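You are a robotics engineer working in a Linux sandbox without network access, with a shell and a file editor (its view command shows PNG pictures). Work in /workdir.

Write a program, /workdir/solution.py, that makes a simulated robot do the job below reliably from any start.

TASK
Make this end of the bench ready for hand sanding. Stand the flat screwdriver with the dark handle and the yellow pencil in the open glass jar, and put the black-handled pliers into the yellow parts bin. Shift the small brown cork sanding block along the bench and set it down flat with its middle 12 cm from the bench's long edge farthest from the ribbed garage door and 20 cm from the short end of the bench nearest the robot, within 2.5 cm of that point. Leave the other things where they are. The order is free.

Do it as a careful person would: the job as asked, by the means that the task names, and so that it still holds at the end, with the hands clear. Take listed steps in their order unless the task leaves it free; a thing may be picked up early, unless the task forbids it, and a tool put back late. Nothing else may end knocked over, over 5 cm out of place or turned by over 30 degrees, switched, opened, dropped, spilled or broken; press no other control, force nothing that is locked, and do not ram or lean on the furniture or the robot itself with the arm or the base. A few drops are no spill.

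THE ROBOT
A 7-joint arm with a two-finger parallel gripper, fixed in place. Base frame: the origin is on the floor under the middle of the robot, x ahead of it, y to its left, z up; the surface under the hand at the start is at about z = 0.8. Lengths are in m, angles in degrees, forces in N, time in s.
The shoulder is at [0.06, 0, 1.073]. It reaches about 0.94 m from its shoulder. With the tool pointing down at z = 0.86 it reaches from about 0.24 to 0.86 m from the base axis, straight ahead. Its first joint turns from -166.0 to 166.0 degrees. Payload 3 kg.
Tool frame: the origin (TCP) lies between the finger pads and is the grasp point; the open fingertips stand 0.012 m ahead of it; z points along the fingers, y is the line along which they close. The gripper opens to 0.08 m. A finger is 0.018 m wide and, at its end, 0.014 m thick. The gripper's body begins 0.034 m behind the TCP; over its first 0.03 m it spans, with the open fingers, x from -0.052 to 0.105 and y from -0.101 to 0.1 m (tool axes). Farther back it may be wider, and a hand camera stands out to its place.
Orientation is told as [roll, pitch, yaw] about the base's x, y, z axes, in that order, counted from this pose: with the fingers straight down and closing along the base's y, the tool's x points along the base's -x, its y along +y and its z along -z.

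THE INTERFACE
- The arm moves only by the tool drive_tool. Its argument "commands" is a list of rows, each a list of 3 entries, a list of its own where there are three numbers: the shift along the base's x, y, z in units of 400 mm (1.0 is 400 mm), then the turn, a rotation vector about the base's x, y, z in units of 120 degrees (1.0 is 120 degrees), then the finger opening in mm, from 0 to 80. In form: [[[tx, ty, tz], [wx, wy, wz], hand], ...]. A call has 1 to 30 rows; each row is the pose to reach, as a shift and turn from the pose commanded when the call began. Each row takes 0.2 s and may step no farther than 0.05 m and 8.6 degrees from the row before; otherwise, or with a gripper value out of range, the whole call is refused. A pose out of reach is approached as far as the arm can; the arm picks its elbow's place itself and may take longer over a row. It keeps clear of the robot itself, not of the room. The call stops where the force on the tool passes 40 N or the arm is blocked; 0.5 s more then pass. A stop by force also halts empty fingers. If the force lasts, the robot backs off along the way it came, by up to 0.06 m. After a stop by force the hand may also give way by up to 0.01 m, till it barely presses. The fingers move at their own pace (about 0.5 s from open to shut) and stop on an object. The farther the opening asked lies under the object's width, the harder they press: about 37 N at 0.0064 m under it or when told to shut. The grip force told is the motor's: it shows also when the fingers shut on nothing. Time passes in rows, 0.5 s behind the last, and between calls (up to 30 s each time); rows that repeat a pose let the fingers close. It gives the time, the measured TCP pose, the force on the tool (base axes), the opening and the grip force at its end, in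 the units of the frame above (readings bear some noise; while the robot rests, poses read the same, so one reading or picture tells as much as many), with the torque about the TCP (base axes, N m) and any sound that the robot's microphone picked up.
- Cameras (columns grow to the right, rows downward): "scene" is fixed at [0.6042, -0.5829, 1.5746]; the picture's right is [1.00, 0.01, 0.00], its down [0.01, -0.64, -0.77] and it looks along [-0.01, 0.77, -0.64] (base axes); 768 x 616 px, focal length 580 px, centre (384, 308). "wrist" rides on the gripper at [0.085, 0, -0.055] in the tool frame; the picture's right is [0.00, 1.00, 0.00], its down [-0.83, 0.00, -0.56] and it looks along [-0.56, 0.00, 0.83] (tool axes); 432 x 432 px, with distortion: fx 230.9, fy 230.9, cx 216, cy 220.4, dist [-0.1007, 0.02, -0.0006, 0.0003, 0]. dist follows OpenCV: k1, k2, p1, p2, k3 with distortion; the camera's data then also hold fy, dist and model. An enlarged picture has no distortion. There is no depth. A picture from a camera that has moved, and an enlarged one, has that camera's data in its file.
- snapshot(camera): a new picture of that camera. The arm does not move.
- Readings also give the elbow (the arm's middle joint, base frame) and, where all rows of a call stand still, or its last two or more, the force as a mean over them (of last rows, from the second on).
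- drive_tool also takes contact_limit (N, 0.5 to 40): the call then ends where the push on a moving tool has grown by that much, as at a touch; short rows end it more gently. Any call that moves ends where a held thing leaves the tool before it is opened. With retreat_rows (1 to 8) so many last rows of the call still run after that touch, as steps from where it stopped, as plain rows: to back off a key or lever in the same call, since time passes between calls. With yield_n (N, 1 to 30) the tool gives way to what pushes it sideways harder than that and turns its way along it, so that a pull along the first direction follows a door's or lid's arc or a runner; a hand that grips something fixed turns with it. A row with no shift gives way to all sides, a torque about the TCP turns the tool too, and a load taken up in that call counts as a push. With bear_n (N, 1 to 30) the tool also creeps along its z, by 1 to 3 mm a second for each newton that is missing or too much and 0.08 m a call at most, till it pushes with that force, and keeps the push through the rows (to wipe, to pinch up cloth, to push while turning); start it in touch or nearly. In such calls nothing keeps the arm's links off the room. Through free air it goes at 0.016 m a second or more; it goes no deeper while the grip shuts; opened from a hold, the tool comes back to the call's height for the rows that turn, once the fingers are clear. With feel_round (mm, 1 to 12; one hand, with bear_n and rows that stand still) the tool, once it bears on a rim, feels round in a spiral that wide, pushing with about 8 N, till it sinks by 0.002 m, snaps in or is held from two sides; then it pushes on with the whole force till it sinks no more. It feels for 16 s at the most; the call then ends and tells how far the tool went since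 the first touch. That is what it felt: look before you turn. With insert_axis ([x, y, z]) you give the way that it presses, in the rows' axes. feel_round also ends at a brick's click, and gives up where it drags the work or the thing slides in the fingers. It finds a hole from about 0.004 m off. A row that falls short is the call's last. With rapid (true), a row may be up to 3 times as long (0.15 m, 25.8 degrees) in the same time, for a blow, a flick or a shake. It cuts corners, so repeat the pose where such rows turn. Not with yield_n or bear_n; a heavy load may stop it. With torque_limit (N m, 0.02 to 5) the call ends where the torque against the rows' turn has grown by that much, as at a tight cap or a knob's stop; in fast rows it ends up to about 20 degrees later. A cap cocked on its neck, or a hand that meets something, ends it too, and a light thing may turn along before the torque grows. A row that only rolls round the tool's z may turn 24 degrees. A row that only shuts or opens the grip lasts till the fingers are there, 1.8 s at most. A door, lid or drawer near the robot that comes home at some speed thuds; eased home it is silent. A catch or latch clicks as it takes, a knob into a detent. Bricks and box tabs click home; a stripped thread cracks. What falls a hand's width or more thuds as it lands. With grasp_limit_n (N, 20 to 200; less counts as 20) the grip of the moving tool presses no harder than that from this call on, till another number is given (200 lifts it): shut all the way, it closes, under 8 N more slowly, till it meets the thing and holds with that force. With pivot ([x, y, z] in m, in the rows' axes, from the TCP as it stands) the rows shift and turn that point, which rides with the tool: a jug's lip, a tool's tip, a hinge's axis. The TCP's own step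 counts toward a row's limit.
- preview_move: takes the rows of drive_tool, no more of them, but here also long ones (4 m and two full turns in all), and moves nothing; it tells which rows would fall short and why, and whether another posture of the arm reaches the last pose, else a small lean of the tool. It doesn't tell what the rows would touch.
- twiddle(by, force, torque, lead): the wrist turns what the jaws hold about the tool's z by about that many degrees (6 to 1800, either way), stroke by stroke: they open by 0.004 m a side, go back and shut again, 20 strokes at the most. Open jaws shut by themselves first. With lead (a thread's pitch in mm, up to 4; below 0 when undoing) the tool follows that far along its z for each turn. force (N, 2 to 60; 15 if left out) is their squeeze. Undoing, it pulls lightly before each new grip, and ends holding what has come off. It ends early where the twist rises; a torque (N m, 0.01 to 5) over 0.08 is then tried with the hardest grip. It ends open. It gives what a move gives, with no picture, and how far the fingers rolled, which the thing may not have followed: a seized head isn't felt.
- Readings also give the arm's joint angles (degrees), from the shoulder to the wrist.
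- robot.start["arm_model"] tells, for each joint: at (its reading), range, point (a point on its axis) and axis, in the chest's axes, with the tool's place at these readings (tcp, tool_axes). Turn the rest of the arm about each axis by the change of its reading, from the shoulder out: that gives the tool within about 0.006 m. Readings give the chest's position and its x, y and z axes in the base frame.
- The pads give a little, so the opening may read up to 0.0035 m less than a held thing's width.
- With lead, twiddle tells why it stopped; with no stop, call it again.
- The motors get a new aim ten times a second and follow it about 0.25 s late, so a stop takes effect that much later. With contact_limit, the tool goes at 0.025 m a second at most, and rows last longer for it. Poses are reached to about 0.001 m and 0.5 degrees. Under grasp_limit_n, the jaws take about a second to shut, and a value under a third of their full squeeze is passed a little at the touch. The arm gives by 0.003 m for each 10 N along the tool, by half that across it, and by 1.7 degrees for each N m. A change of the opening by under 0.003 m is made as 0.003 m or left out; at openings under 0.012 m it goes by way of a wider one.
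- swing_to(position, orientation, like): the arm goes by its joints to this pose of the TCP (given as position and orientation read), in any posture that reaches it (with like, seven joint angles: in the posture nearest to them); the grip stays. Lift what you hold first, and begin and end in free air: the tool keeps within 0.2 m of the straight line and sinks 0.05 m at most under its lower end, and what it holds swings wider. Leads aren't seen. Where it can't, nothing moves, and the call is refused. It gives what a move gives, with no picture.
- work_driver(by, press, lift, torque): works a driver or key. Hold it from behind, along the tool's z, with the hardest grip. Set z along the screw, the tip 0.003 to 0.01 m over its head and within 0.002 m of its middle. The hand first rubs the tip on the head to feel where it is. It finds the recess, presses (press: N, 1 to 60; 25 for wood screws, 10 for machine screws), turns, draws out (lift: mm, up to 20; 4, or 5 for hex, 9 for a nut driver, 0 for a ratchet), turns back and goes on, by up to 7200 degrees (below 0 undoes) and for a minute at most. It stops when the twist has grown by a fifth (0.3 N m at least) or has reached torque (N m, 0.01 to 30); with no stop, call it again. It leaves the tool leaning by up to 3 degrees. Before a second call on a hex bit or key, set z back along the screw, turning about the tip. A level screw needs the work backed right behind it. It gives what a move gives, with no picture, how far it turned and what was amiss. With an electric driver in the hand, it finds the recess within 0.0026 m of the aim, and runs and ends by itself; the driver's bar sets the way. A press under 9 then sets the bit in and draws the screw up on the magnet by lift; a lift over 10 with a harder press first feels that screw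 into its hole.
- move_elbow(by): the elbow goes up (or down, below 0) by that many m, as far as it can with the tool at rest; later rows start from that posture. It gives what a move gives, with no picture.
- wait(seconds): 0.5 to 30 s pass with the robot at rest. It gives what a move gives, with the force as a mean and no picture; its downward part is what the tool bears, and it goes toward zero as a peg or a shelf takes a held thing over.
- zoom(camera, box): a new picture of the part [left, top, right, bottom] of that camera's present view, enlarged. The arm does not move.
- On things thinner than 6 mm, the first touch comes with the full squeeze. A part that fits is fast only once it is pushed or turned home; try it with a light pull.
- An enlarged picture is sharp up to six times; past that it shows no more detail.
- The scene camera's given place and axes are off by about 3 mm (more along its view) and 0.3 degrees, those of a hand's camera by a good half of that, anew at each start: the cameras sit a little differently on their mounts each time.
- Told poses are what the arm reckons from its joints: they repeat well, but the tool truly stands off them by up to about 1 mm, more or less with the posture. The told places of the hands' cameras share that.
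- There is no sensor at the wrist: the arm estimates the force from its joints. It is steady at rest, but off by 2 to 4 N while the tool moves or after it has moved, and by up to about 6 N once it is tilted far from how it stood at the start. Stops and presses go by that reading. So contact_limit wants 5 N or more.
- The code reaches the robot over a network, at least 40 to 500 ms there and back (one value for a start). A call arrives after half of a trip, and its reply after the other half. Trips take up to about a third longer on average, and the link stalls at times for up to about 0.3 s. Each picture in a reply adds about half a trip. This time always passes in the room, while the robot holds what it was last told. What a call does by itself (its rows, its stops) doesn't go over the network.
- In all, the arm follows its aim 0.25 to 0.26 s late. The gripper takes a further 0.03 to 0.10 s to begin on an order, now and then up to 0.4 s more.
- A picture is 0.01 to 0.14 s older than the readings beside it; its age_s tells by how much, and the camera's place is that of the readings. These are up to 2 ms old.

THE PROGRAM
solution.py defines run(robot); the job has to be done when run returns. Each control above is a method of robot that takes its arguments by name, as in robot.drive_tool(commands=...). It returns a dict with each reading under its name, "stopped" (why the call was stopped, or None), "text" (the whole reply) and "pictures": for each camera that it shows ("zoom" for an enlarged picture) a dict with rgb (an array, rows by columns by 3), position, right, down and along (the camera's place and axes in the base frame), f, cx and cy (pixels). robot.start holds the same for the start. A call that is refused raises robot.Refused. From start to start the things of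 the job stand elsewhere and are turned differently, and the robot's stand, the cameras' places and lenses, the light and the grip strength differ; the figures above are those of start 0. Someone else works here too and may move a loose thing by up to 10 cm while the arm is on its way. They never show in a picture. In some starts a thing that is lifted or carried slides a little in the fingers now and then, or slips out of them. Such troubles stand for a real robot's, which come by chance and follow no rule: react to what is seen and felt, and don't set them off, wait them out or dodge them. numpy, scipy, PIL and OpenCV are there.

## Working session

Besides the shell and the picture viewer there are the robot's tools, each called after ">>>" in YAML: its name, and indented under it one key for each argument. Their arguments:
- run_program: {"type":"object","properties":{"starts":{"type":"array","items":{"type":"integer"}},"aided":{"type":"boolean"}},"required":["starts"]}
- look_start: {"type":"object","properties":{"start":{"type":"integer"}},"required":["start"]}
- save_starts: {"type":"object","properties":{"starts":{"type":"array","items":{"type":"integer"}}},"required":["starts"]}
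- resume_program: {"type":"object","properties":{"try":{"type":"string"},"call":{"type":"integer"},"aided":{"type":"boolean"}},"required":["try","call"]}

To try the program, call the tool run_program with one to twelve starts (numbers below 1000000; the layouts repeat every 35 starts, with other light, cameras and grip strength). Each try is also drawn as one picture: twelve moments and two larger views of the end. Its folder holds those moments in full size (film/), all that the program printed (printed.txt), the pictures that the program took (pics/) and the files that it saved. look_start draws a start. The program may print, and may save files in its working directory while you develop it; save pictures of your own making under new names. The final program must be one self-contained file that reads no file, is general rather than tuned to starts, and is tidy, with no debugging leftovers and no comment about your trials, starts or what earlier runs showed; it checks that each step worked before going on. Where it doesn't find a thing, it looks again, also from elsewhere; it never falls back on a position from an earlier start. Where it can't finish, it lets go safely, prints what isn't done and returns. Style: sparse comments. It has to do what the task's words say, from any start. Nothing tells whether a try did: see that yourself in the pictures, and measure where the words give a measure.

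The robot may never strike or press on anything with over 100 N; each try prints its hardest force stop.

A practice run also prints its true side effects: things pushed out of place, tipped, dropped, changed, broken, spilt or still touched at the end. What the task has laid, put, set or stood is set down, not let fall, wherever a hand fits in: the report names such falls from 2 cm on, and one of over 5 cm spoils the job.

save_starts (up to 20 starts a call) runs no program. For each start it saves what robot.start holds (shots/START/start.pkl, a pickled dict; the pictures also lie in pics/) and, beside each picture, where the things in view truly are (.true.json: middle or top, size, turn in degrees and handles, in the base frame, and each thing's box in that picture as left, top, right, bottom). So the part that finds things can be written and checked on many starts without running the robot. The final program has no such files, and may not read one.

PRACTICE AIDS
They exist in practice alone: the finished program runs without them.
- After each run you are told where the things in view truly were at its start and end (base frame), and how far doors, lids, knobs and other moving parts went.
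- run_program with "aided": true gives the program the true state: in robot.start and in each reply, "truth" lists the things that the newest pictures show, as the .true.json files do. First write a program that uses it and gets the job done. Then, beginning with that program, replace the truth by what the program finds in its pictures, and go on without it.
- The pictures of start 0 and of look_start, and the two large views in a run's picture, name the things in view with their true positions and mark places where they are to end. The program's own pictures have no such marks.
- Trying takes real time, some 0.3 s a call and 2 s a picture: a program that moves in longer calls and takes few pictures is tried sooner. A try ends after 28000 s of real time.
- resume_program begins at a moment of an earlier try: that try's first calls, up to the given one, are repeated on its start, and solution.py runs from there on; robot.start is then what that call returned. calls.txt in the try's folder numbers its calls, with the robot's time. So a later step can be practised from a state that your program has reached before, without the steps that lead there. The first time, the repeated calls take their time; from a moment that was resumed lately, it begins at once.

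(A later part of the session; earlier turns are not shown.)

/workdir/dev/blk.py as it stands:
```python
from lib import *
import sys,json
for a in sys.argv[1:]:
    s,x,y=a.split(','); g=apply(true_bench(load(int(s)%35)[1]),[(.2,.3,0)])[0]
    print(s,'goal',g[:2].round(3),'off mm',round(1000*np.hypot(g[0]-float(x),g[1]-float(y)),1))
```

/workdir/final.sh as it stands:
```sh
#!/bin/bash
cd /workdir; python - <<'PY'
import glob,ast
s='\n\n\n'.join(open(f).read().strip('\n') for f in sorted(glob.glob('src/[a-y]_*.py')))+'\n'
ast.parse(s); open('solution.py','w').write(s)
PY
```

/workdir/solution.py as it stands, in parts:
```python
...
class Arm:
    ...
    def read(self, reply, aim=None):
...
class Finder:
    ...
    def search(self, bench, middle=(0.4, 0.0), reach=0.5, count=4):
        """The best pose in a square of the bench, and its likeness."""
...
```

```bash
cd /workdir && for s in 190 191 198; do awk '/^== take/{t=$3;on=1} /^== (lay|put_in)/{on=0} on&&/drive/&&$6+0<0.83{print t,$0}' runs/069_start$s/log.txt | sed 's/q \[[^]]*\]//; s/: the force.*//' | cut -c1-110 | grep -A2 "stopped"| grep -v '^--'; done; ./final.sh; awk 'length>120' solution.py | wc -l
```

```text
pencil 23 drive 57.9 [0.597, 0.372, 0.814]  F -0.9 op 0.0259  stopped in row 23
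pencil 24 drive 58.7 [0.597, 0.373, 0.815]  F -0.6 op 0.0259   
pencil 27 drive 61.0 [0.597, 0.373, 0.815]  F -0.6 op 0.0064   
pliers 53 drive 113.6 [0.375, 0.021, 0.812]  F 3.0 op 0.0758  stopped in row 14
pliers 54 drive 114.5 [0.374, 0.021, 0.813]  F -0.6 op 0.0755   
pliers 57 drive 118.1 [0.374, 0.021, 0.813]  F -0.6 op 0.0522   
pliers 83 drive 174.8 [0.443, 0.233, 0.814]  F -0.5 op 0.0758  stopped in row 19
pliers 84 drive 175.6 [0.443, 0.233, 0.815]  F -1.3 op 0.0758   
pliers 87 drive 179.1 [0.443, 0.233, 0.815]  F -1.1 op 0.0541   
pencil 23 drive 55.4 [0.495, -0.268, 0.814]  F 0.0 op 0.0255  stopped in row 17
pencil 24 drive 56.2 [0.495, -0.268, 0.816]  F -1.3 op 0.0255   
pencil 27 drive 58.4 [0.495, -0.268, 0.816]  F -1.3 op 0.0065   
pencil 50 drive 101.5 [0.301, -0.281, 0.815]  F 2.1 op 0.0257  stopped in row 19
pencil 51 drive 102.2 [0.301, -0.281, 0.816]  F 0.6 op 0.0257   
pencil 54 drive 104.5 [0.301, -0.281, 0.816]  F 0.6 op 0.0065   
pliers 80 drive 159.3 [0.088, -0.422, 0.815]  F -0.5 op 0.0757  stopped in row 19
pliers 81 drive 160.1 [0.088, -0.422, 0.816]  F -1.4 op 0.0754   
pliers 84 drive 162.1 [0.088, -0.422, 0.816]  F -1.4 op 0.0538   
pliers 110 drive 221.9 [0.138, -0.348, 0.814]  F -0.4 op 0.0759  stopped in row 19
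pliers 111 drive 222.7 [0.138, -0.348, 0.815]  F -1.1 op 0.0759   
pliers 114 drive 224.7 [0.138, -0.348, 0.815]  F -0.7 op 0.0543   
pencil 22 drive 50.9 [0.341, 0.539, 0.812]  F 1.7 op 0.0262  stopped in row 19
pencil 23 drive 51.7 [0.341, 0.539, 0.813]  F 1.3 op 0.0264   
pencil 26 drive 53.6 [0.341, 0.539, 0.813]  F 1.2 op 0.0065   
pencil 49 drive 98.1 [0.508, 0.417, 0.815]  F 2.3 op 0.0264  stopped in row 19
pencil 50 drive 98.8 [0.508, 0.417, 0.816]  F 1.8 op 0.0264   
pencil 53 drive 100.7 [0.508, 0.417, 0.816]  F 1.8 op 0.0065   
pliers 82 drive 172.7 [0.694, 0.28, 0.815]  F 2.3 op 0.076  stopped in row 22
pliers 83 drive 173.4 [0.694, 0.28, 0.816]  F 1.8 op 0.0762   
pliers 86 drive 176.7 [0.694, 0.28, 0.816]  F 2.8 op 0.0541   
0
```

```bash
cd /workdir && grep -c "pickle" solution.py; cp solution.py /tmp/solution_070.py; rm -rf /tmp/src_070; cp -r src /tmp/src_070
```

```text
0
```

>>> run_program:
  starts: [199,200,201,202,203,204,205,206,207,208,209,210]

```text
start 199: the program ran to its end; ended at 271 s after 141 calls; force stops 0; side effects: none; picture: runs/070_start199/film.png
truly, at the start (base frame, m): flat screwdriver middle [0.491, 0.094, 0.813], turned -78.0 degrees; brush jar middle [0.585, 0.444, 0.879], turned -124.0 degrees; pencil middle [0.551, 0.211, 0.804], turned -32.0 degrees; pliers middle [0.576, -0.107, 0.808], turned -64.0 degrees; parts bin middle [0.831, 0.39, 0.862], turned 143.0 degrees; sanding block middle [0.359, 0.241, 0.815], turned -45.0 degrees; bench top top [0.057, 0.891, 0.8], turned -45.0 degrees; long mitred rail middle [0.352, 0.445, 0.819], turned 43.0 degrees
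truly, at the end (base frame, m): flat screwdriver middle [0.598, 0.433, 0.911], turned 126.0 degrees; brush jar middle [0.585, 0.444, 0.879], turned -124.0 degrees; pencil middle [0.58, 0.456, 0.873], turned 71.0 degrees; pliers middle [0.817, 0.384, 0.812], turned -158.0 degrees; parts bin middle [0.831, 0.39, 0.862], turned 143.0 degrees; sanding block middle [0.565, -0.041, 0.815], turned -46.0 degrees; bench top top [0.057, 0.891, 0.8], turned -45.0 degrees; sheet sander switch middle [0.773, 0.048, 0.969], slid to 0.0 (shut 0.0, open 0.01); rear paper clamp middle [0.758, -0.023, 0.819], turned to -0.0 degrees (shut 0.0, open 70.0); sheet sander middle [0.774, 0.039, 0.883], turned 97.0 degrees; front paper clamp middle [0.736, 0.156, 0.819], turned to -0.0 degrees (shut 0.0, open 70.0)
truly, parts that move: front paper clamp turns from 0 (shut) to 70 (open) degrees: -0 at the start, -0 to -0 on the way, -0 at the end; sheet sander switch slides from 0 (shut) to 10 (open) mm: 0 at the start, 0 to 0 on the way, 0 at the end; rear paper clamp turns from 0 (shut) to 70 (open) degrees: -0 at the start, -0 to -0 on the way, -0 at the end

start 200: the program ran to its end; ended at 499 s after 217 calls; force stops 1, the hardest at 40 N; side effects: none; picture: runs/070_start200/film.png
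truly, at the start (base frame, m): flat screwdriver middle [0.279, 0.377, 0.813], turned -78.0 degrees; brush jar middle [0.396, 0.774, 0.879], turned -133.0 degrees; pencil middle [0.339, 0.494, 0.804], turned -32.0 degrees; pliers middle [0.334, 0.179, 0.808], turned 38.0 degrees; parts bin middle [0.669, 0.664, 0.862], turned -36.0 degrees; sanding block middle [0.161, 0.584, 0.815], turned -45.0 degrees; sheet sander switch middle [0.561, 0.332, 0.969], slid to 0.0 (shut 0.0, open 0.01)
truly, at the end (base frame, m): flat screwdriver middle [0.396, 0.772, 0.903], turned -139.0 degrees; brush jar middle [0.396, 0.774, 0.879], turned -134.0 degrees; pencil middle [0.404, 0.774, 0.872], turned -61.0 degrees; pliers middle [0.652, 0.661, 0.812], turned -157.0 degrees; parts bin middle [0.66, 0.661, 0.863], turned -36.0 degrees; sanding block middle [0.352, 0.242, 0.815], turned 135.0 degrees; sheet sander switch middle [0.561, 0.332, 0.969], slid to 0.0 (shut 0.0, open 0.01); rear paper clamp middle [0.546, 0.26, 0.819], turned to -0.0 degrees (shut 0.0, open 70.0); sheet sander middle [0.562, 0.322, 0.883], turned 97.0 degrees; front paper clamp middle [0.524, 0.439, 0.819], turned to -0.0 degrees (shut 0.0, open 70.0)
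truly, parts that move: sheet sander switch slides from 0 (shut) to 10 (open) mm: 0 at the start, 0 to 0 on the way, 0 at the end; front paper clamp turns from 0 (shut) to 70 (open) degrees: -0 at the start, -0 to -0 on the way, -0 at the end; rear paper clamp turns from 0 (shut) to 70 (open) degrees: -0 at the start, -0 to -0 on the way, -0 at the end
pliers: the pliers slid in the fingers, which calls for a fresh grip

start 201: the program ran to its end; ended at 438 s after 202 calls; force stops 0; side effects: none; picture: runs/070_start201/film.png
truly, at the start (base frame, m): flat screwdriver middle [0.164, 0.569, 0.813], turned -123.0 degrees; brush jar middle [0.371, 0.764, 0.879], turned -33.0 degrees; pencil middle [0.289, 0.609, 0.804], turned -77.0 degrees; pliers middle [0.146, 0.343, 0.808], turned 90.0 degrees; parts bin middle [0.737, 0.528, 0.862], turned -121.0 degrees; sanding block middle [0.191, 0.778, 0.815], turned -90.0 degrees; bench top top [0.42, 1.44, 0.8], turned -90.0 degrees; sheet sander switch middle [0.331, 0.337, 0.969], slid to 0.0 (shut 0.0, open 0.01); sheet sander middle [0.325, 0.33, 0.883], turned 52.0 degrees; front paper clamp middle [0.381, 0.44, 0.819], turned to -0.0 degrees (shut 0.0, open 70.0); rear paper clamp middle [0.27, 0.297, 0.819], turned to -0.0 degrees (shut 0.0, open 70.0)
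truly, at the end (base frame, m): flat screwdriver middle [0.372, 0.766, 0.904], turned 5.0 degrees; brush jar middle [0.371, 0.764, 0.879], turned -33.0 degrees; pencil middle [0.373, 0.777, 0.874], turned -3.0 degrees; pliers middle [0.755, 0.541, 0.812], turned 166.0 degrees; parts bin middle [0.737, 0.528, 0.862], turned -121.0 degrees; sanding block middle [0.121, 0.419, 0.815], turned 74.0 degrees; bench top top [0.42, 1.44, 0.8], turned -90.0 degrees; sheet sander switch middle [0.331, 0.337, 0.969], slid to 0.0 (shut 0.0, open 0.01); rear paper clamp middle [0.27, 0.297, 0.819], turned to -0.0 degrees (shut 0.0, open 70.0); sheet sander middle [0.325, 0.33, 0.883], turned 52.0 degrees; front paper clamp middle [0.381, 0.44, 0.819], turned to -0.0 degrees (shut 0.0, open 70.0)
truly, parts that move: sheet sander switch slides from 0 (shut) to 10 (open) mm: 0 at the start, 0 to 0 on the way, 0 at the end; front paper clamp turns from 0 (shut) to 70 (open) degrees: -0 at the start, -0 to -0 on the way, -0 at the end; rear paper clamp turns from 0 (shut) to 70 (open) degrees: -0 at the start, -0 to -0 on the way, -0 at the end

start 202: the program ran to its end; ended at 819 s after 387 calls; force stops 0; side effects: none; picture: runs/070_start202/film.png
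truly, at the start (base frame, m): flat screwdriver middle [0.264, 0.569, 0.813], turned -123.0 degrees; brush jar middle [0.415, 0.79, 0.879], turned -156.0 degrees; pencil middle [0.389, 0.609, 0.804], turned -77.0 degrees; pliers middle [0.17, 0.293, 0.808], turned 23.0 degrees; parts bin middle [0.801, 0.5, 0.862], turned 113.0 degrees; sanding block middle [0.164, 0.762, 0.815], turned -90.0 degrees
truly, at the end (base frame, m): flat screwdriver middle [0.415, 0.789, 0.904], turned -137.0 degrees; brush jar middle [0.415, 0.79, 0.879], turned -156.0 degrees; pencil middle [0.416, 0.79, 0.865], turned -98.0 degrees; pliers middle [0.808, 0.513, 0.812], turned -145.0 degrees; parts bin middle [0.798, 0.499, 0.862], turned 113.0 degrees; sanding block middle [0.22, 0.421, 0.815], turned -90.0 degrees; sheet sander switch middle [0.431, 0.337, 0.969], slid to 0.0 (shut 0.0, open 0.01); rear paper clamp middle [0.37, 0.297, 0.819], turned to -0.0 degrees (shut 0.0, open 70.0); sheet sander middle [0.425, 0.33, 0.883], turned 52.0 degrees; front paper clamp middle [0.481, 0.44, 0.819], turned to -0.0 degrees (shut 0.0, open 70.0)
truly, parts that move: sheet sander switch slides from 0 (shut) to 10 (open) mm: 0 at the start, 0 to 0 on the way, 0 at the end; front paper clamp turns from 0 (shut) to 70 (open) degrees: -0 at the start, -0 to -0 on the way, -0 at the end; rear paper clamp turns from 0 (shut) to 70 (open) degrees: -0 at the start, -0 to -0 on the way, -0 at the end
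pliers: the pliers slipped out of the fingers
pliers: the pliers slipped out of the fingers
pliers: found no way to bring the pliers into the bin
screwdriver: the screwdriver slid in the fingers, which calls for a fresh grip
pliers: found no way to bring the pliers into the bin

start 203: the program ran to its end; ended at 250 s after 140 calls; force stops 0; side effects: none; picture: runs/070_start203/film.png
truly, at the start (base frame, m): flat screwdriver middle [0.138, 0.447, 0.813], turned -78.0 degrees; brush jar middle [0.307, 0.844, 0.879], turned -40.0 degrees; pencil middle [0.198, 0.564, 0.804], turned -32.0 degrees; pliers middle [0.26, 0.197, 0.808], turned -79.0 degrees; parts bin middle [0.559, 0.712, 0.862], turned -161.0 degrees; sanding block middle [0.011, 0.399, 0.815], turned -45.0 degrees; sheet sander switch middle [0.42, 0.402, 0.969], slid to 0.0 (shut 0.0, open 0.01); sheet sander middle [0.421, 0.393, 0.883], turned 97.0 degrees; front paper clamp middle [0.383, 0.51, 0.819], turned to -0.0 degrees (shut 0.0, open 70.0); rear paper clamp middle [0.405, 0.33, 0.819], turned to -0.0 degrees (shut 0.0, open 70.0)
truly, at the end (base frame, m): flat screwdriver middle [0.308, 0.846, 0.904], turned 117.0 degrees; brush jar middle [0.307, 0.844, 0.879], turned -40.0 degrees; pencil middle [0.315, 0.853, 0.874], turned -28.0 degrees; pliers middle [0.563, 0.726, 0.812], turned -88.0 degrees; parts bin middle [0.559, 0.712, 0.862], turned -161.0 degrees; sanding block middle [0.214, 0.309, 0.815], turned -45.0 degrees; bench top top [-0.297, 1.245, 0.8], turned -45.0 degrees; sheet sander switch middle [0.42, 0.402, 0.969], slid to 0.0 (shut 0.0, open 0.01); rear paper clamp middle [0.405, 0.33, 0.819], turned to -0.0 degrees (shut 0.0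, open 70.0); sheet sander middle [0.421, 0.393, 0.883], turned 97.0 degrees; front paper clamp middle [0.383, 0.51, 0.819], turned to -0.0 degrees (shut 0.0, open 70.0)
truly, parts that move: sheet sander switch slides from 0 (shut) to 10 (open) mm: 0 at the start, 0 to 0 on the way, 0 at the end; front paper clamp turns from 0 (shut) to 70 (open) degrees: -0 at the start, -0 to -0 on the way, -0 at the end; rear paper clamp turns from 0 (shut) to 70 (open) degrees: -0 at the start, -0 to -0 on the way, -0 at the end

start 204: the program ran to its end; ended at 535 s after 240 calls; force stops 0; side effects: none; picture: runs/070_start204/film.png
truly, at the start (base frame, m): flat screwdriver middle [0.518, 0.428, 0.813], turned -168.0 degrees; brush jar middle [0.769, 0.45, 0.879], turned -101.0 degrees; pencil middle [0.635, 0.368, 0.804], turned -122.0 degrees; pliers middle [0.217, 0.327, 0.808], turned 42.0 degrees; parts bin middle [0.8, 0.035, 0.862], turned -59.0 degrees; sanding block middle [0.581, 0.639, 0.815], turned -135.0 degrees; bench top top [1.315, 0.863, 0.8], turned -135.0 degrees
truly, at the end (base frame, m): flat screwdriver middle [0.769, 0.449, 0.904], turned -79.0 degrees; brush jar middle [0.769, 0.45, 0.879], turned -101.0 degrees; pencil middle [0.787, 0.457, 0.876], turned 18.0 degrees; pliers middle [0.801, 0.042, 0.812], turned -149.0 degrees; parts bin middle [0.798, 0.034, 0.862], turned -59.0 degrees; sanding block middle [0.382, 0.356, 0.815], turned 45.0 degrees; bench top top [1.315, 0.863, 0.8], turned -135.0 degrees; sheet sander switch middle [0.473, 0.146, 0.969], slid to 0.0 (shut 0.0, open 0.01); rear paper clamp middle [0.401, 0.161, 0.819], turned to -0.0 degrees (shut 0.0, open 70.0); sheet sander middle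 [0.464, 0.145, 0.883], turned 7.0 degrees; front paper clamp middle [0.58, 0.183, 0.819], turned to -0.0 degrees (shut 0.0, open 70.0)
truly, parts that move: sheet sander switch slides from 0 (shut) to 10 (open) mm: 0 at the start, 0 to 0 on the way, 0 at the end; front paper clamp turns from 0 (shut) to 70 (open) degrees: -0 at the start, -0 to -0 on the way, -0 at the end; rear paper clamp turns from 0 (shut) to 70 (open) degrees: -0 at the start, -0 to -0 on the way, -0 at the end
screwdriver: the screwdriver slipped out of the fingers

start 205: the program ran to its end; ended at 407 s after 156 calls; force stops 0; side effects: none; picture: runs/070_start205/film.png
truly, at the start (base frame, m): flat screwdriver middle [0.569, 0.236, 0.813], turned 147.0 degrees; brush jar middle [0.743, -0.174, 0.879], turned -123.0 degrees; pencil middle [0.609, 0.111, 0.804], turned -167.0 degrees; pliers middle [0.325, 0.365, 0.808], turned -21.0 degrees; parts bin middle [0.382, -0.219, 0.862], turned -6.0 degrees; sanding block middle [0.592, 0.369, 0.815], turned -180.0 degrees; bench top top [1.44, -0.02, 0.8], turned -180.0 degrees; sheet sander switch middle [0.337, 0.069, 0.969], slid to 0.0 (shut 0.0, open 0.01)
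truly, at the end (base frame, m): flat screwdriver middle [0.743, -0.173, 0.904], turned 71.0 degrees; brush jar middle [0.743, -0.174, 0.879], turned -123.0 degrees; pencil middle [0.738, -0.175, 0.865], turned 19.0 degrees; pliers middle [0.388, -0.219, 0.812], turned 86.0 degrees; parts bin middle [0.382, -0.218, 0.862], turned -6.0 degrees; sanding block middle [0.418, 0.278, 0.815], turned -180.0 degrees; sheet sander switch middle [0.337, 0.069, 0.969], slid to 0.0 (shut 0.0, open 0.01); rear paper clamp middle [0.297, 0.13, 0.819], turned to -0.0 degrees (shut 0.0, open 70.0); sheet sander middle [0.33, 0.075, 0.883], turned -38.0 degrees; front paper clamp middle [0.44, 0.019, 0.819], turned to -0.0 degrees (shut 0.0, open 70.0)
truly, parts that move: sheet sander switch slides from 0 (shut) to 10 (open) mm: 0 at the start, 0 to 0 on the way, 0 at the end; front paper clamp turns from 0 (shut) to 70 (open) degrees: -0 at the start, -0 to -0 on the way, -0 at the end; rear paper clamp turns from 0 (shut) to 70 (open) degrees: -0 at the start, -0 to -0 on the way, -0 at the end

start 206: the program ran to its end; ended at 375 s after 199 calls; force stops 0; side effects: none; picture: runs/070_start206/film.png
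truly, at the start (base frame, m): flat screwdriver middle [0.114, 0.619, 0.813], turned -123.0 degrees; brush jar middle [0.384, 0.802, 0.879], turned 41.0 degrees; pencil middle [0.239, 0.659, 0.804], turned -77.0 degrees; pliers middle [0.062, 0.381, 0.808], turned -105.0 degrees; parts bin middle [0.667, 0.503, 0.862], turned -20.0 degrees; sanding block middle [0.232, 0.821, 0.815], turned -90.0 degrees; sheet sander switch middle [0.281, 0.387, 0.969], slid to 0.0 (shut 0.0, open 0.01); sheet sander middle [0.275, 0.38, 0.883], turned 52.0 degrees; front paper clamp middle [0.331, 0.49, 0.819], turned to -0.0 degrees (shut 0.0, open 70.0); rear paper clamp middle [0.22, 0.347, 0.819], turned to -0.0 degrees (shut 0.0, open 70.0)
truly, at the end (base frame, m): flat screwdriver middle [0.368, 0.797, 0.911], turned 22.0 degrees; brush jar middle [0.384, 0.802, 0.879], turned 41.0 degrees; pencil middle [0.384, 0.82, 0.876], turned 49.0 degrees; pliers middle [0.66, 0.506, 0.812], turned -107.0 degrees; parts bin middle [0.667, 0.502, 0.862], turned -20.0 degrees; sanding block middle [0.064, 0.466, 0.815], turned 84.0 degrees; sheet sander switch middle [0.281, 0.387, 0.969], slid to 0.0 (shut 0.0, open 0.01); sheet sander middle [0.275, 0.38, 0.883], turned 52.0 degrees; rear paper clamp middle [0.22, 0.347, 0.819], turned to -0.0 degrees (shut 0.0, open 70.0); front paper clamp middle [0.331, 0.49, 0.819], turned to -0.0 degrees (shut 0.0, open 70.0)
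truly, parts that move: sheet sander switch slides from 0 (shut) to 10 (open) mm: 0 at the start, 0 to 0 on the way, 0 at the end; front paper clamp turns from 0 (shut) to 70 (open) degrees: -0 at the start, -0 to -0 on the way, -0 at the end; rear paper clamp turns from 0 (shut) to 70 (open) degrees: -0 at the start, -0 to -0 on the way, -0 at the end
block: the block slipped out of the fingers

start 207: the program ran to its end; ended at 503 s after 229 calls; force stops 0; side effects: none; picture: runs/070_start207/film.png
truly, at the start (base frame, m): flat screwdriver middle [0.414, 0.019, 0.813], turned -123.0 degrees; brush jar middle [0.746, 0.193, 0.879], turned 107.0 degrees; pencil middle [0.539, 0.059, 0.804], turned -77.0 degrees; pliers middle [0.287, -0.218, 0.808], turned -70.0 degrees; parts bin middle [0.904, -0.041, 0.862], turned -167.0 degrees; sanding block middle [0.393, 0.192, 0.815], turned -90.0 degrees; bench top top [0.67, 0.89, 0.8], turned -90.0 degrees
truly, at the end (base frame, m): flat screwdriver middle [0.747, 0.194, 0.904], turned 85.0 degrees; brush jar middle [0.746, 0.193, 0.879], turned 107.0 degrees; pencil middle [0.741, 0.199, 0.871], turned 29.0 degrees; pliers middle [0.901, -0.025, 0.812], turned 136.0 degrees; parts bin middle [0.9, -0.038, 0.862], turned -167.0 degrees; sanding block middle [0.37, -0.129, 0.815], turned 90.0 degrees; bench top top [0.67, 0.89, 0.8], turned -90.0 degrees; sheet sander switch middle [0.581, -0.213, 0.969], slid to 0.0 (shut 0.0, open 0.01); rear paper clamp middle [0.52, -0.253, 0.819], turned to -0.0 degrees (shut 0.0, open 70.0); sheet sander middle [0.575, -0.22, 0.883], turned 52.0 degrees; front paper clamp middle [0.631, -0.11, 0.819], turned to -0.0 degrees (shut 0.0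, open 70.0)
truly, parts that move: sheet sander switch slides from 0 (shut) to 10 (open) mm: 0 at the start, 0 to 0 on the way, 0 at the end; front paper clamp turns from 0 (shut) to 70 (open) degrees: -0 at the start, -0 to -0 on the way, -0 at the end; rear paper clamp turns from 0 (shut) to 70 (open) degrees: -0 at the start, -0 to -0 on the way, -0 at the end
pliers: the pliers slipped out of the fingers

start 208: the program ran to its end; ended at 463 s after 223 calls; force stops 0; side effects: none; picture: runs/070_start208/film.png
truly, at the start (base frame, m): flat screwdriver middle [0.114, 0.619, 0.813], turned -123.0 degrees; brush jar middle [0.459, 0.831, 0.879], turned 51.0 degrees; pencil middle [0.239, 0.659, 0.804], turned -77.0 degrees; pliers middle [0.049, 0.333, 0.808], turned -63.0 degrees; parts bin middle [0.681, 0.508, 0.862], turned -58.0 degrees; sanding block middle [0.115, 0.836, 0.815], turned -90.0 degrees; sheet sander switch middle [0.281, 0.387, 0.969], slid to 0.0 (shut 0.0, open 0.01); sheet sander middle [0.275, 0.38, 0.883], turned 52.0 degrees; rear paper clamp middle [0.22, 0.347, 0.819], turned to -0.0 degrees (shut 0.0, open 70.0); front paper clamp middle [0.331, 0.49, 0.819], turned to -0.0 degrees (shut 0.0, open 70.0)
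truly, at the end (base frame, m): flat screwdriver middle [0.459, 0.832, 0.904], turned 42.0 degrees; brush jar middle [0.459, 0.831, 0.879], turned 51.0 degrees; pencil middle [0.475, 0.851, 0.872], turned -36.0 degrees; pliers middle [0.675, 0.512, 0.812], turned 33.0 degrees; parts bin middle [0.684, 0.51, 0.862], turned -58.0 degrees; sanding block middle [0.069, 0.471, 0.815], turned 90.0 degrees; sheet sander switch middle [0.281, 0.387, 0.969], slid to 0.0 (shut 0.0, open 0.01); rear paper clamp middle [0.22, 0.347, 0.819], turned to -0.0 degrees (shut 0.0, open 70.0); sheet sander middle [0.275, 0.38, 0.883], turned 52.0 degrees
truly, parts that move: sheet sander switch slides from 0 (shut) to 10 (open) mm: 0 at the start, 0 to 0 on the way, 0 at the end; rear paper clamp turns from 0 (shut) to 70 (open) degrees: -0 at the start, -0 to -0 on the way, -0 at the end; front paper clamp turns from 0 (shut) to 70 (open) degrees: -0 at the start, -0 to -0 on the way, -0 at the end
pliers: the pliers slipped out of the fingers
pliers: the pliers slipped out of the fingers

start 209: the program ran to its end; ended at 391 s after 169 calls; force stops 0; side effects: none; picture: runs/070_start209/film.png
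truly, at the start (base frame, m): flat screwdriver middle [0.414, 0.019, 0.813], turned -123.0 degrees; brush jar middle [0.665, 0.238, 0.879], turned -180.0 degrees; pencil middle [0.539, 0.059, 0.804], turned -77.0 degrees; pliers middle [0.303, -0.22, 0.808], turned 44.0 degrees; parts bin middle [0.899, -0.041, 0.862], turned 9.0 degrees; sanding block middle [0.569, 0.209, 0.815], turned -90.0 degrees; sheet sander switch middle [0.581, -0.213, 0.969], slid to 0.0 (shut 0.0, open 0.01); sheet sander middle [0.575, -0.22, 0.883], turned 52.0 degrees
truly, at the end (base frame, m): flat screwdriver middle [0.667, 0.238, 0.904], turned -37.0 degrees; brush jar middle [0.665, 0.238, 0.879], turned -179.0 degrees; pencil middle [0.655, 0.238, 0.873], turned -78.0 degrees; pliers middle [0.914, -0.054, 0.812], turned 126.0 degrees; parts bin middle [0.899, -0.041, 0.862], turned 9.0 degrees; sanding block middle [0.372, -0.129, 0.815], turned -90.0 degrees; sheet sander switch middle [0.581, -0.213, 0.969], slid to 0.0 (shut 0.0, open 0.01); rear paper clamp middle [0.52, -0.253, 0.819], turned to -0.0 degrees (shut 0.0, open 70.0); sheet sander middle [0.575, -0.22, 0.883], turned 52.0 degrees; front paper clamp middle [0.631, -0.11, 0.819], turned to -0.0 degrees (shut 0.0, open 70.0)
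truly, parts that move: sheet sander switch slides from 0 (shut) to 10 (open) mm: 0 at the start, 0 to 0 on the way, 0 at the end; rear paper clamp turns from 0 (shut) to 70 (open) degrees: -0 at the start, -0 to -0 on the way, -0 at the end; front paper clamp turns from 0 (shut) to 70 (open) degrees: -0 at the start, -0 to -0 on the way, -0 at the end

start 210: the program ran to its end; ended at 369 s after 193 calls; force stops 0; side effects: none; picture: runs/070_start210/film.png
truly, at the start (base frame, m): flat screwdriver middle [0.527, 0.058, 0.813], turned -78.0 degrees; brush jar middle [0.701, 0.351, 0.879], turned 168.0 degrees; pencil middle [0.587, 0.175, 0.804], turned -32.0 degrees; pliers middle [0.721, -0.15, 0.808], turned 140.0 degrees; parts bin middle [0.892, 0.305, 0.862], turned -51.0 degrees; sanding block middle [0.402, 0.214, 0.815], turned -45.0 degrees; long mitred rail middle [0.387, 0.409, 0.819], turned 43.0 degrees
truly, at the end (base frame, m): flat screwdriver middle [0.703, 0.35, 0.904], turned -68.0 degrees; brush jar middle [0.701, 0.351, 0.879], turned 168.0 degrees; pencil middle [0.707, 0.358, 0.871], turned -77.0 degrees; pliers middle [0.885, 0.304, 0.812], turned -167.0 degrees; parts bin middle [0.895, 0.306, 0.862], turned -51.0 degrees; sanding block middle [0.601, -0.077, 0.815], turned 135.0 degrees; sheet sander switch middle [0.809, 0.013, 0.969], slid to 0.0 (shut 0.0, open 0.01); rear paper clamp middle [0.794, -0.059, 0.819], turned to -0.0 degrees (shut 0.0, open 70.0); sheet sander middle [0.81, 0.004, 0.883], turned 97.0 degrees; front paper clamp middle [0.772, 0.121, 0.819], turned to -0.0 degrees (shut 0.0, open 70.0)
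truly, parts that move: front paper clamp turns from 0 (shut) to 70 (open) degrees: -0 at the start, -0 to -0 on the way, -0 at the end; sheet sander switch slides from 0 (shut) to 10 (open) mm: 0 at the start, 0 to 0 on the way, 0 at the end; rear paper clamp turns from 0 (shut) to 70 (open) degrees: -0 at the start, -0 to -0 on the way, -0 at the end
```

```bash
cd /workdir/dev && python blk.py 199,0.565,-0.041 200,0.352,0.242 201,0.121,0.419 202,0.22,0.421 203,0.214,0.309 204,0.382,0.356 205,0.418,0.278 206,0.064,0.466 207,0.37,-0.129 208,0.069,0.471 209,0.372,-0.129 210,0.601,-0.077; cmp /workdir/solution.py /tmp/solution_070.py && echo same
```

```text
199 goal [ 0.565 -0.042] off mm 0.7
200 goal [0.353 0.241] off mm 1.4
201 goal [0.12 0.42] off mm 1.5
202 goal [0.22 0.42] off mm 0.8
203 goal [0.212 0.311] off mm 2.9
204 goal [0.382 0.354] off mm 2.2
205 goal [0.42 0.28] off mm 2.9
206 goal [0.07 0.47] off mm 7.6
207 goal [ 0.37 -0.13] off mm 0.8
208 goal [0.07 0.47] off mm 1.5
209 goal [ 0.37 -0.13] off mm 1.8
210 goal [ 0.601 -0.078] off mm 0.7
same
```

View /workdir/runs/070_start200/film.png

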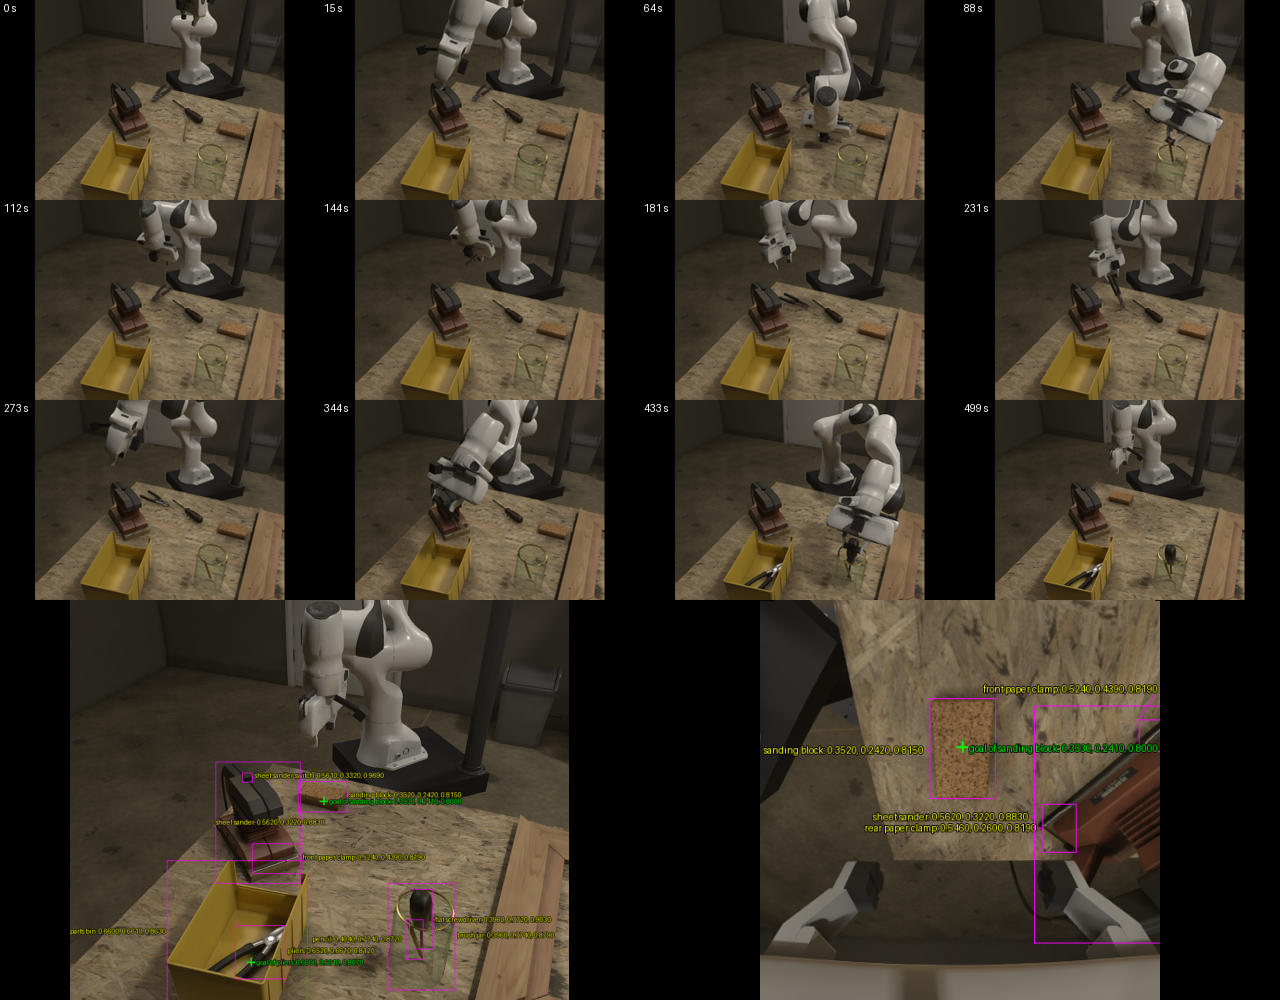

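```bash
cd /workdir && python - <<'EOF'
import tokenize,ast,re
src=open('solution.py').read()
for t in tokenize.generate_tokens(open('solution.py').readline):
    if t.type==tokenize.COMMENT and '-----' not in t.string: print(t.start[0],t.string)
tree=ast.parse(src)
docs=[ast.get_docstring(n) for n in ast.walk(tree) if isinstance(n,(ast.FunctionDef,ast.ClassDef,ast.Module)) and ast.get_docstring(n)]
print([d for d in docs if re.search(r'\b(trial|tries|run|runs|start \d|debug|earlier|tuned)\b',d)])
names=[n.name for n in ast.walk(tree) if isinstance(n,(ast.FunctionDef,ast.ClassDef))]+[t.id for n in tree.body if isinstance(n,ast.Assign) for x in n.targets for t in ast.walk(x) if isinstance(t,ast.Name)]
print('unused',[n for n in names if len(re.findall(r'\b'+n+r'\b',src))<2])
print([l.strip() for l in src.split('\n') if re.search(r'print\(|\bopen\(|import ',l)])
EOF
```

```text
117 # the elbow stays short of full stretch
353 # Boxes (x_low, x_high, y_low, y_high, height) in the thing's own frame.
460 # Holds by one end reach down into a container; holds near the middle carry a thing from place to place.
473 # The x, y and z of spots on top of a thing by which it can be dragged, the best first.
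762 # a grip on the handles shuts them, one on the head does not
1292 # unlike the edge of something long, a tool does not go on past its ends
1415 # the palm may hide all but the handle
1431 # seen end on, it hides the shaft
1545 # -- moving
1604 # -- looking
1764 # -- handling
1812 # the fingertips meet the hard bench slowly
1959 # its handle would bar the way into the jar
["Cells in a level plane; rows run along the frame's y and columns along its x.", 'The side of the bench, as a sign of y, beyond which the most ribs run along it.']
unused []
['import contextlib', 'import functools', 'import cv2', 'import numpy as np', 'from scipy import ndimage, optimize, spatial', 'from scipy.spatial.transform import Rotation', 'print(f"{name}: {trouble}")', 'print(f"Not done: the {name}.")']
```

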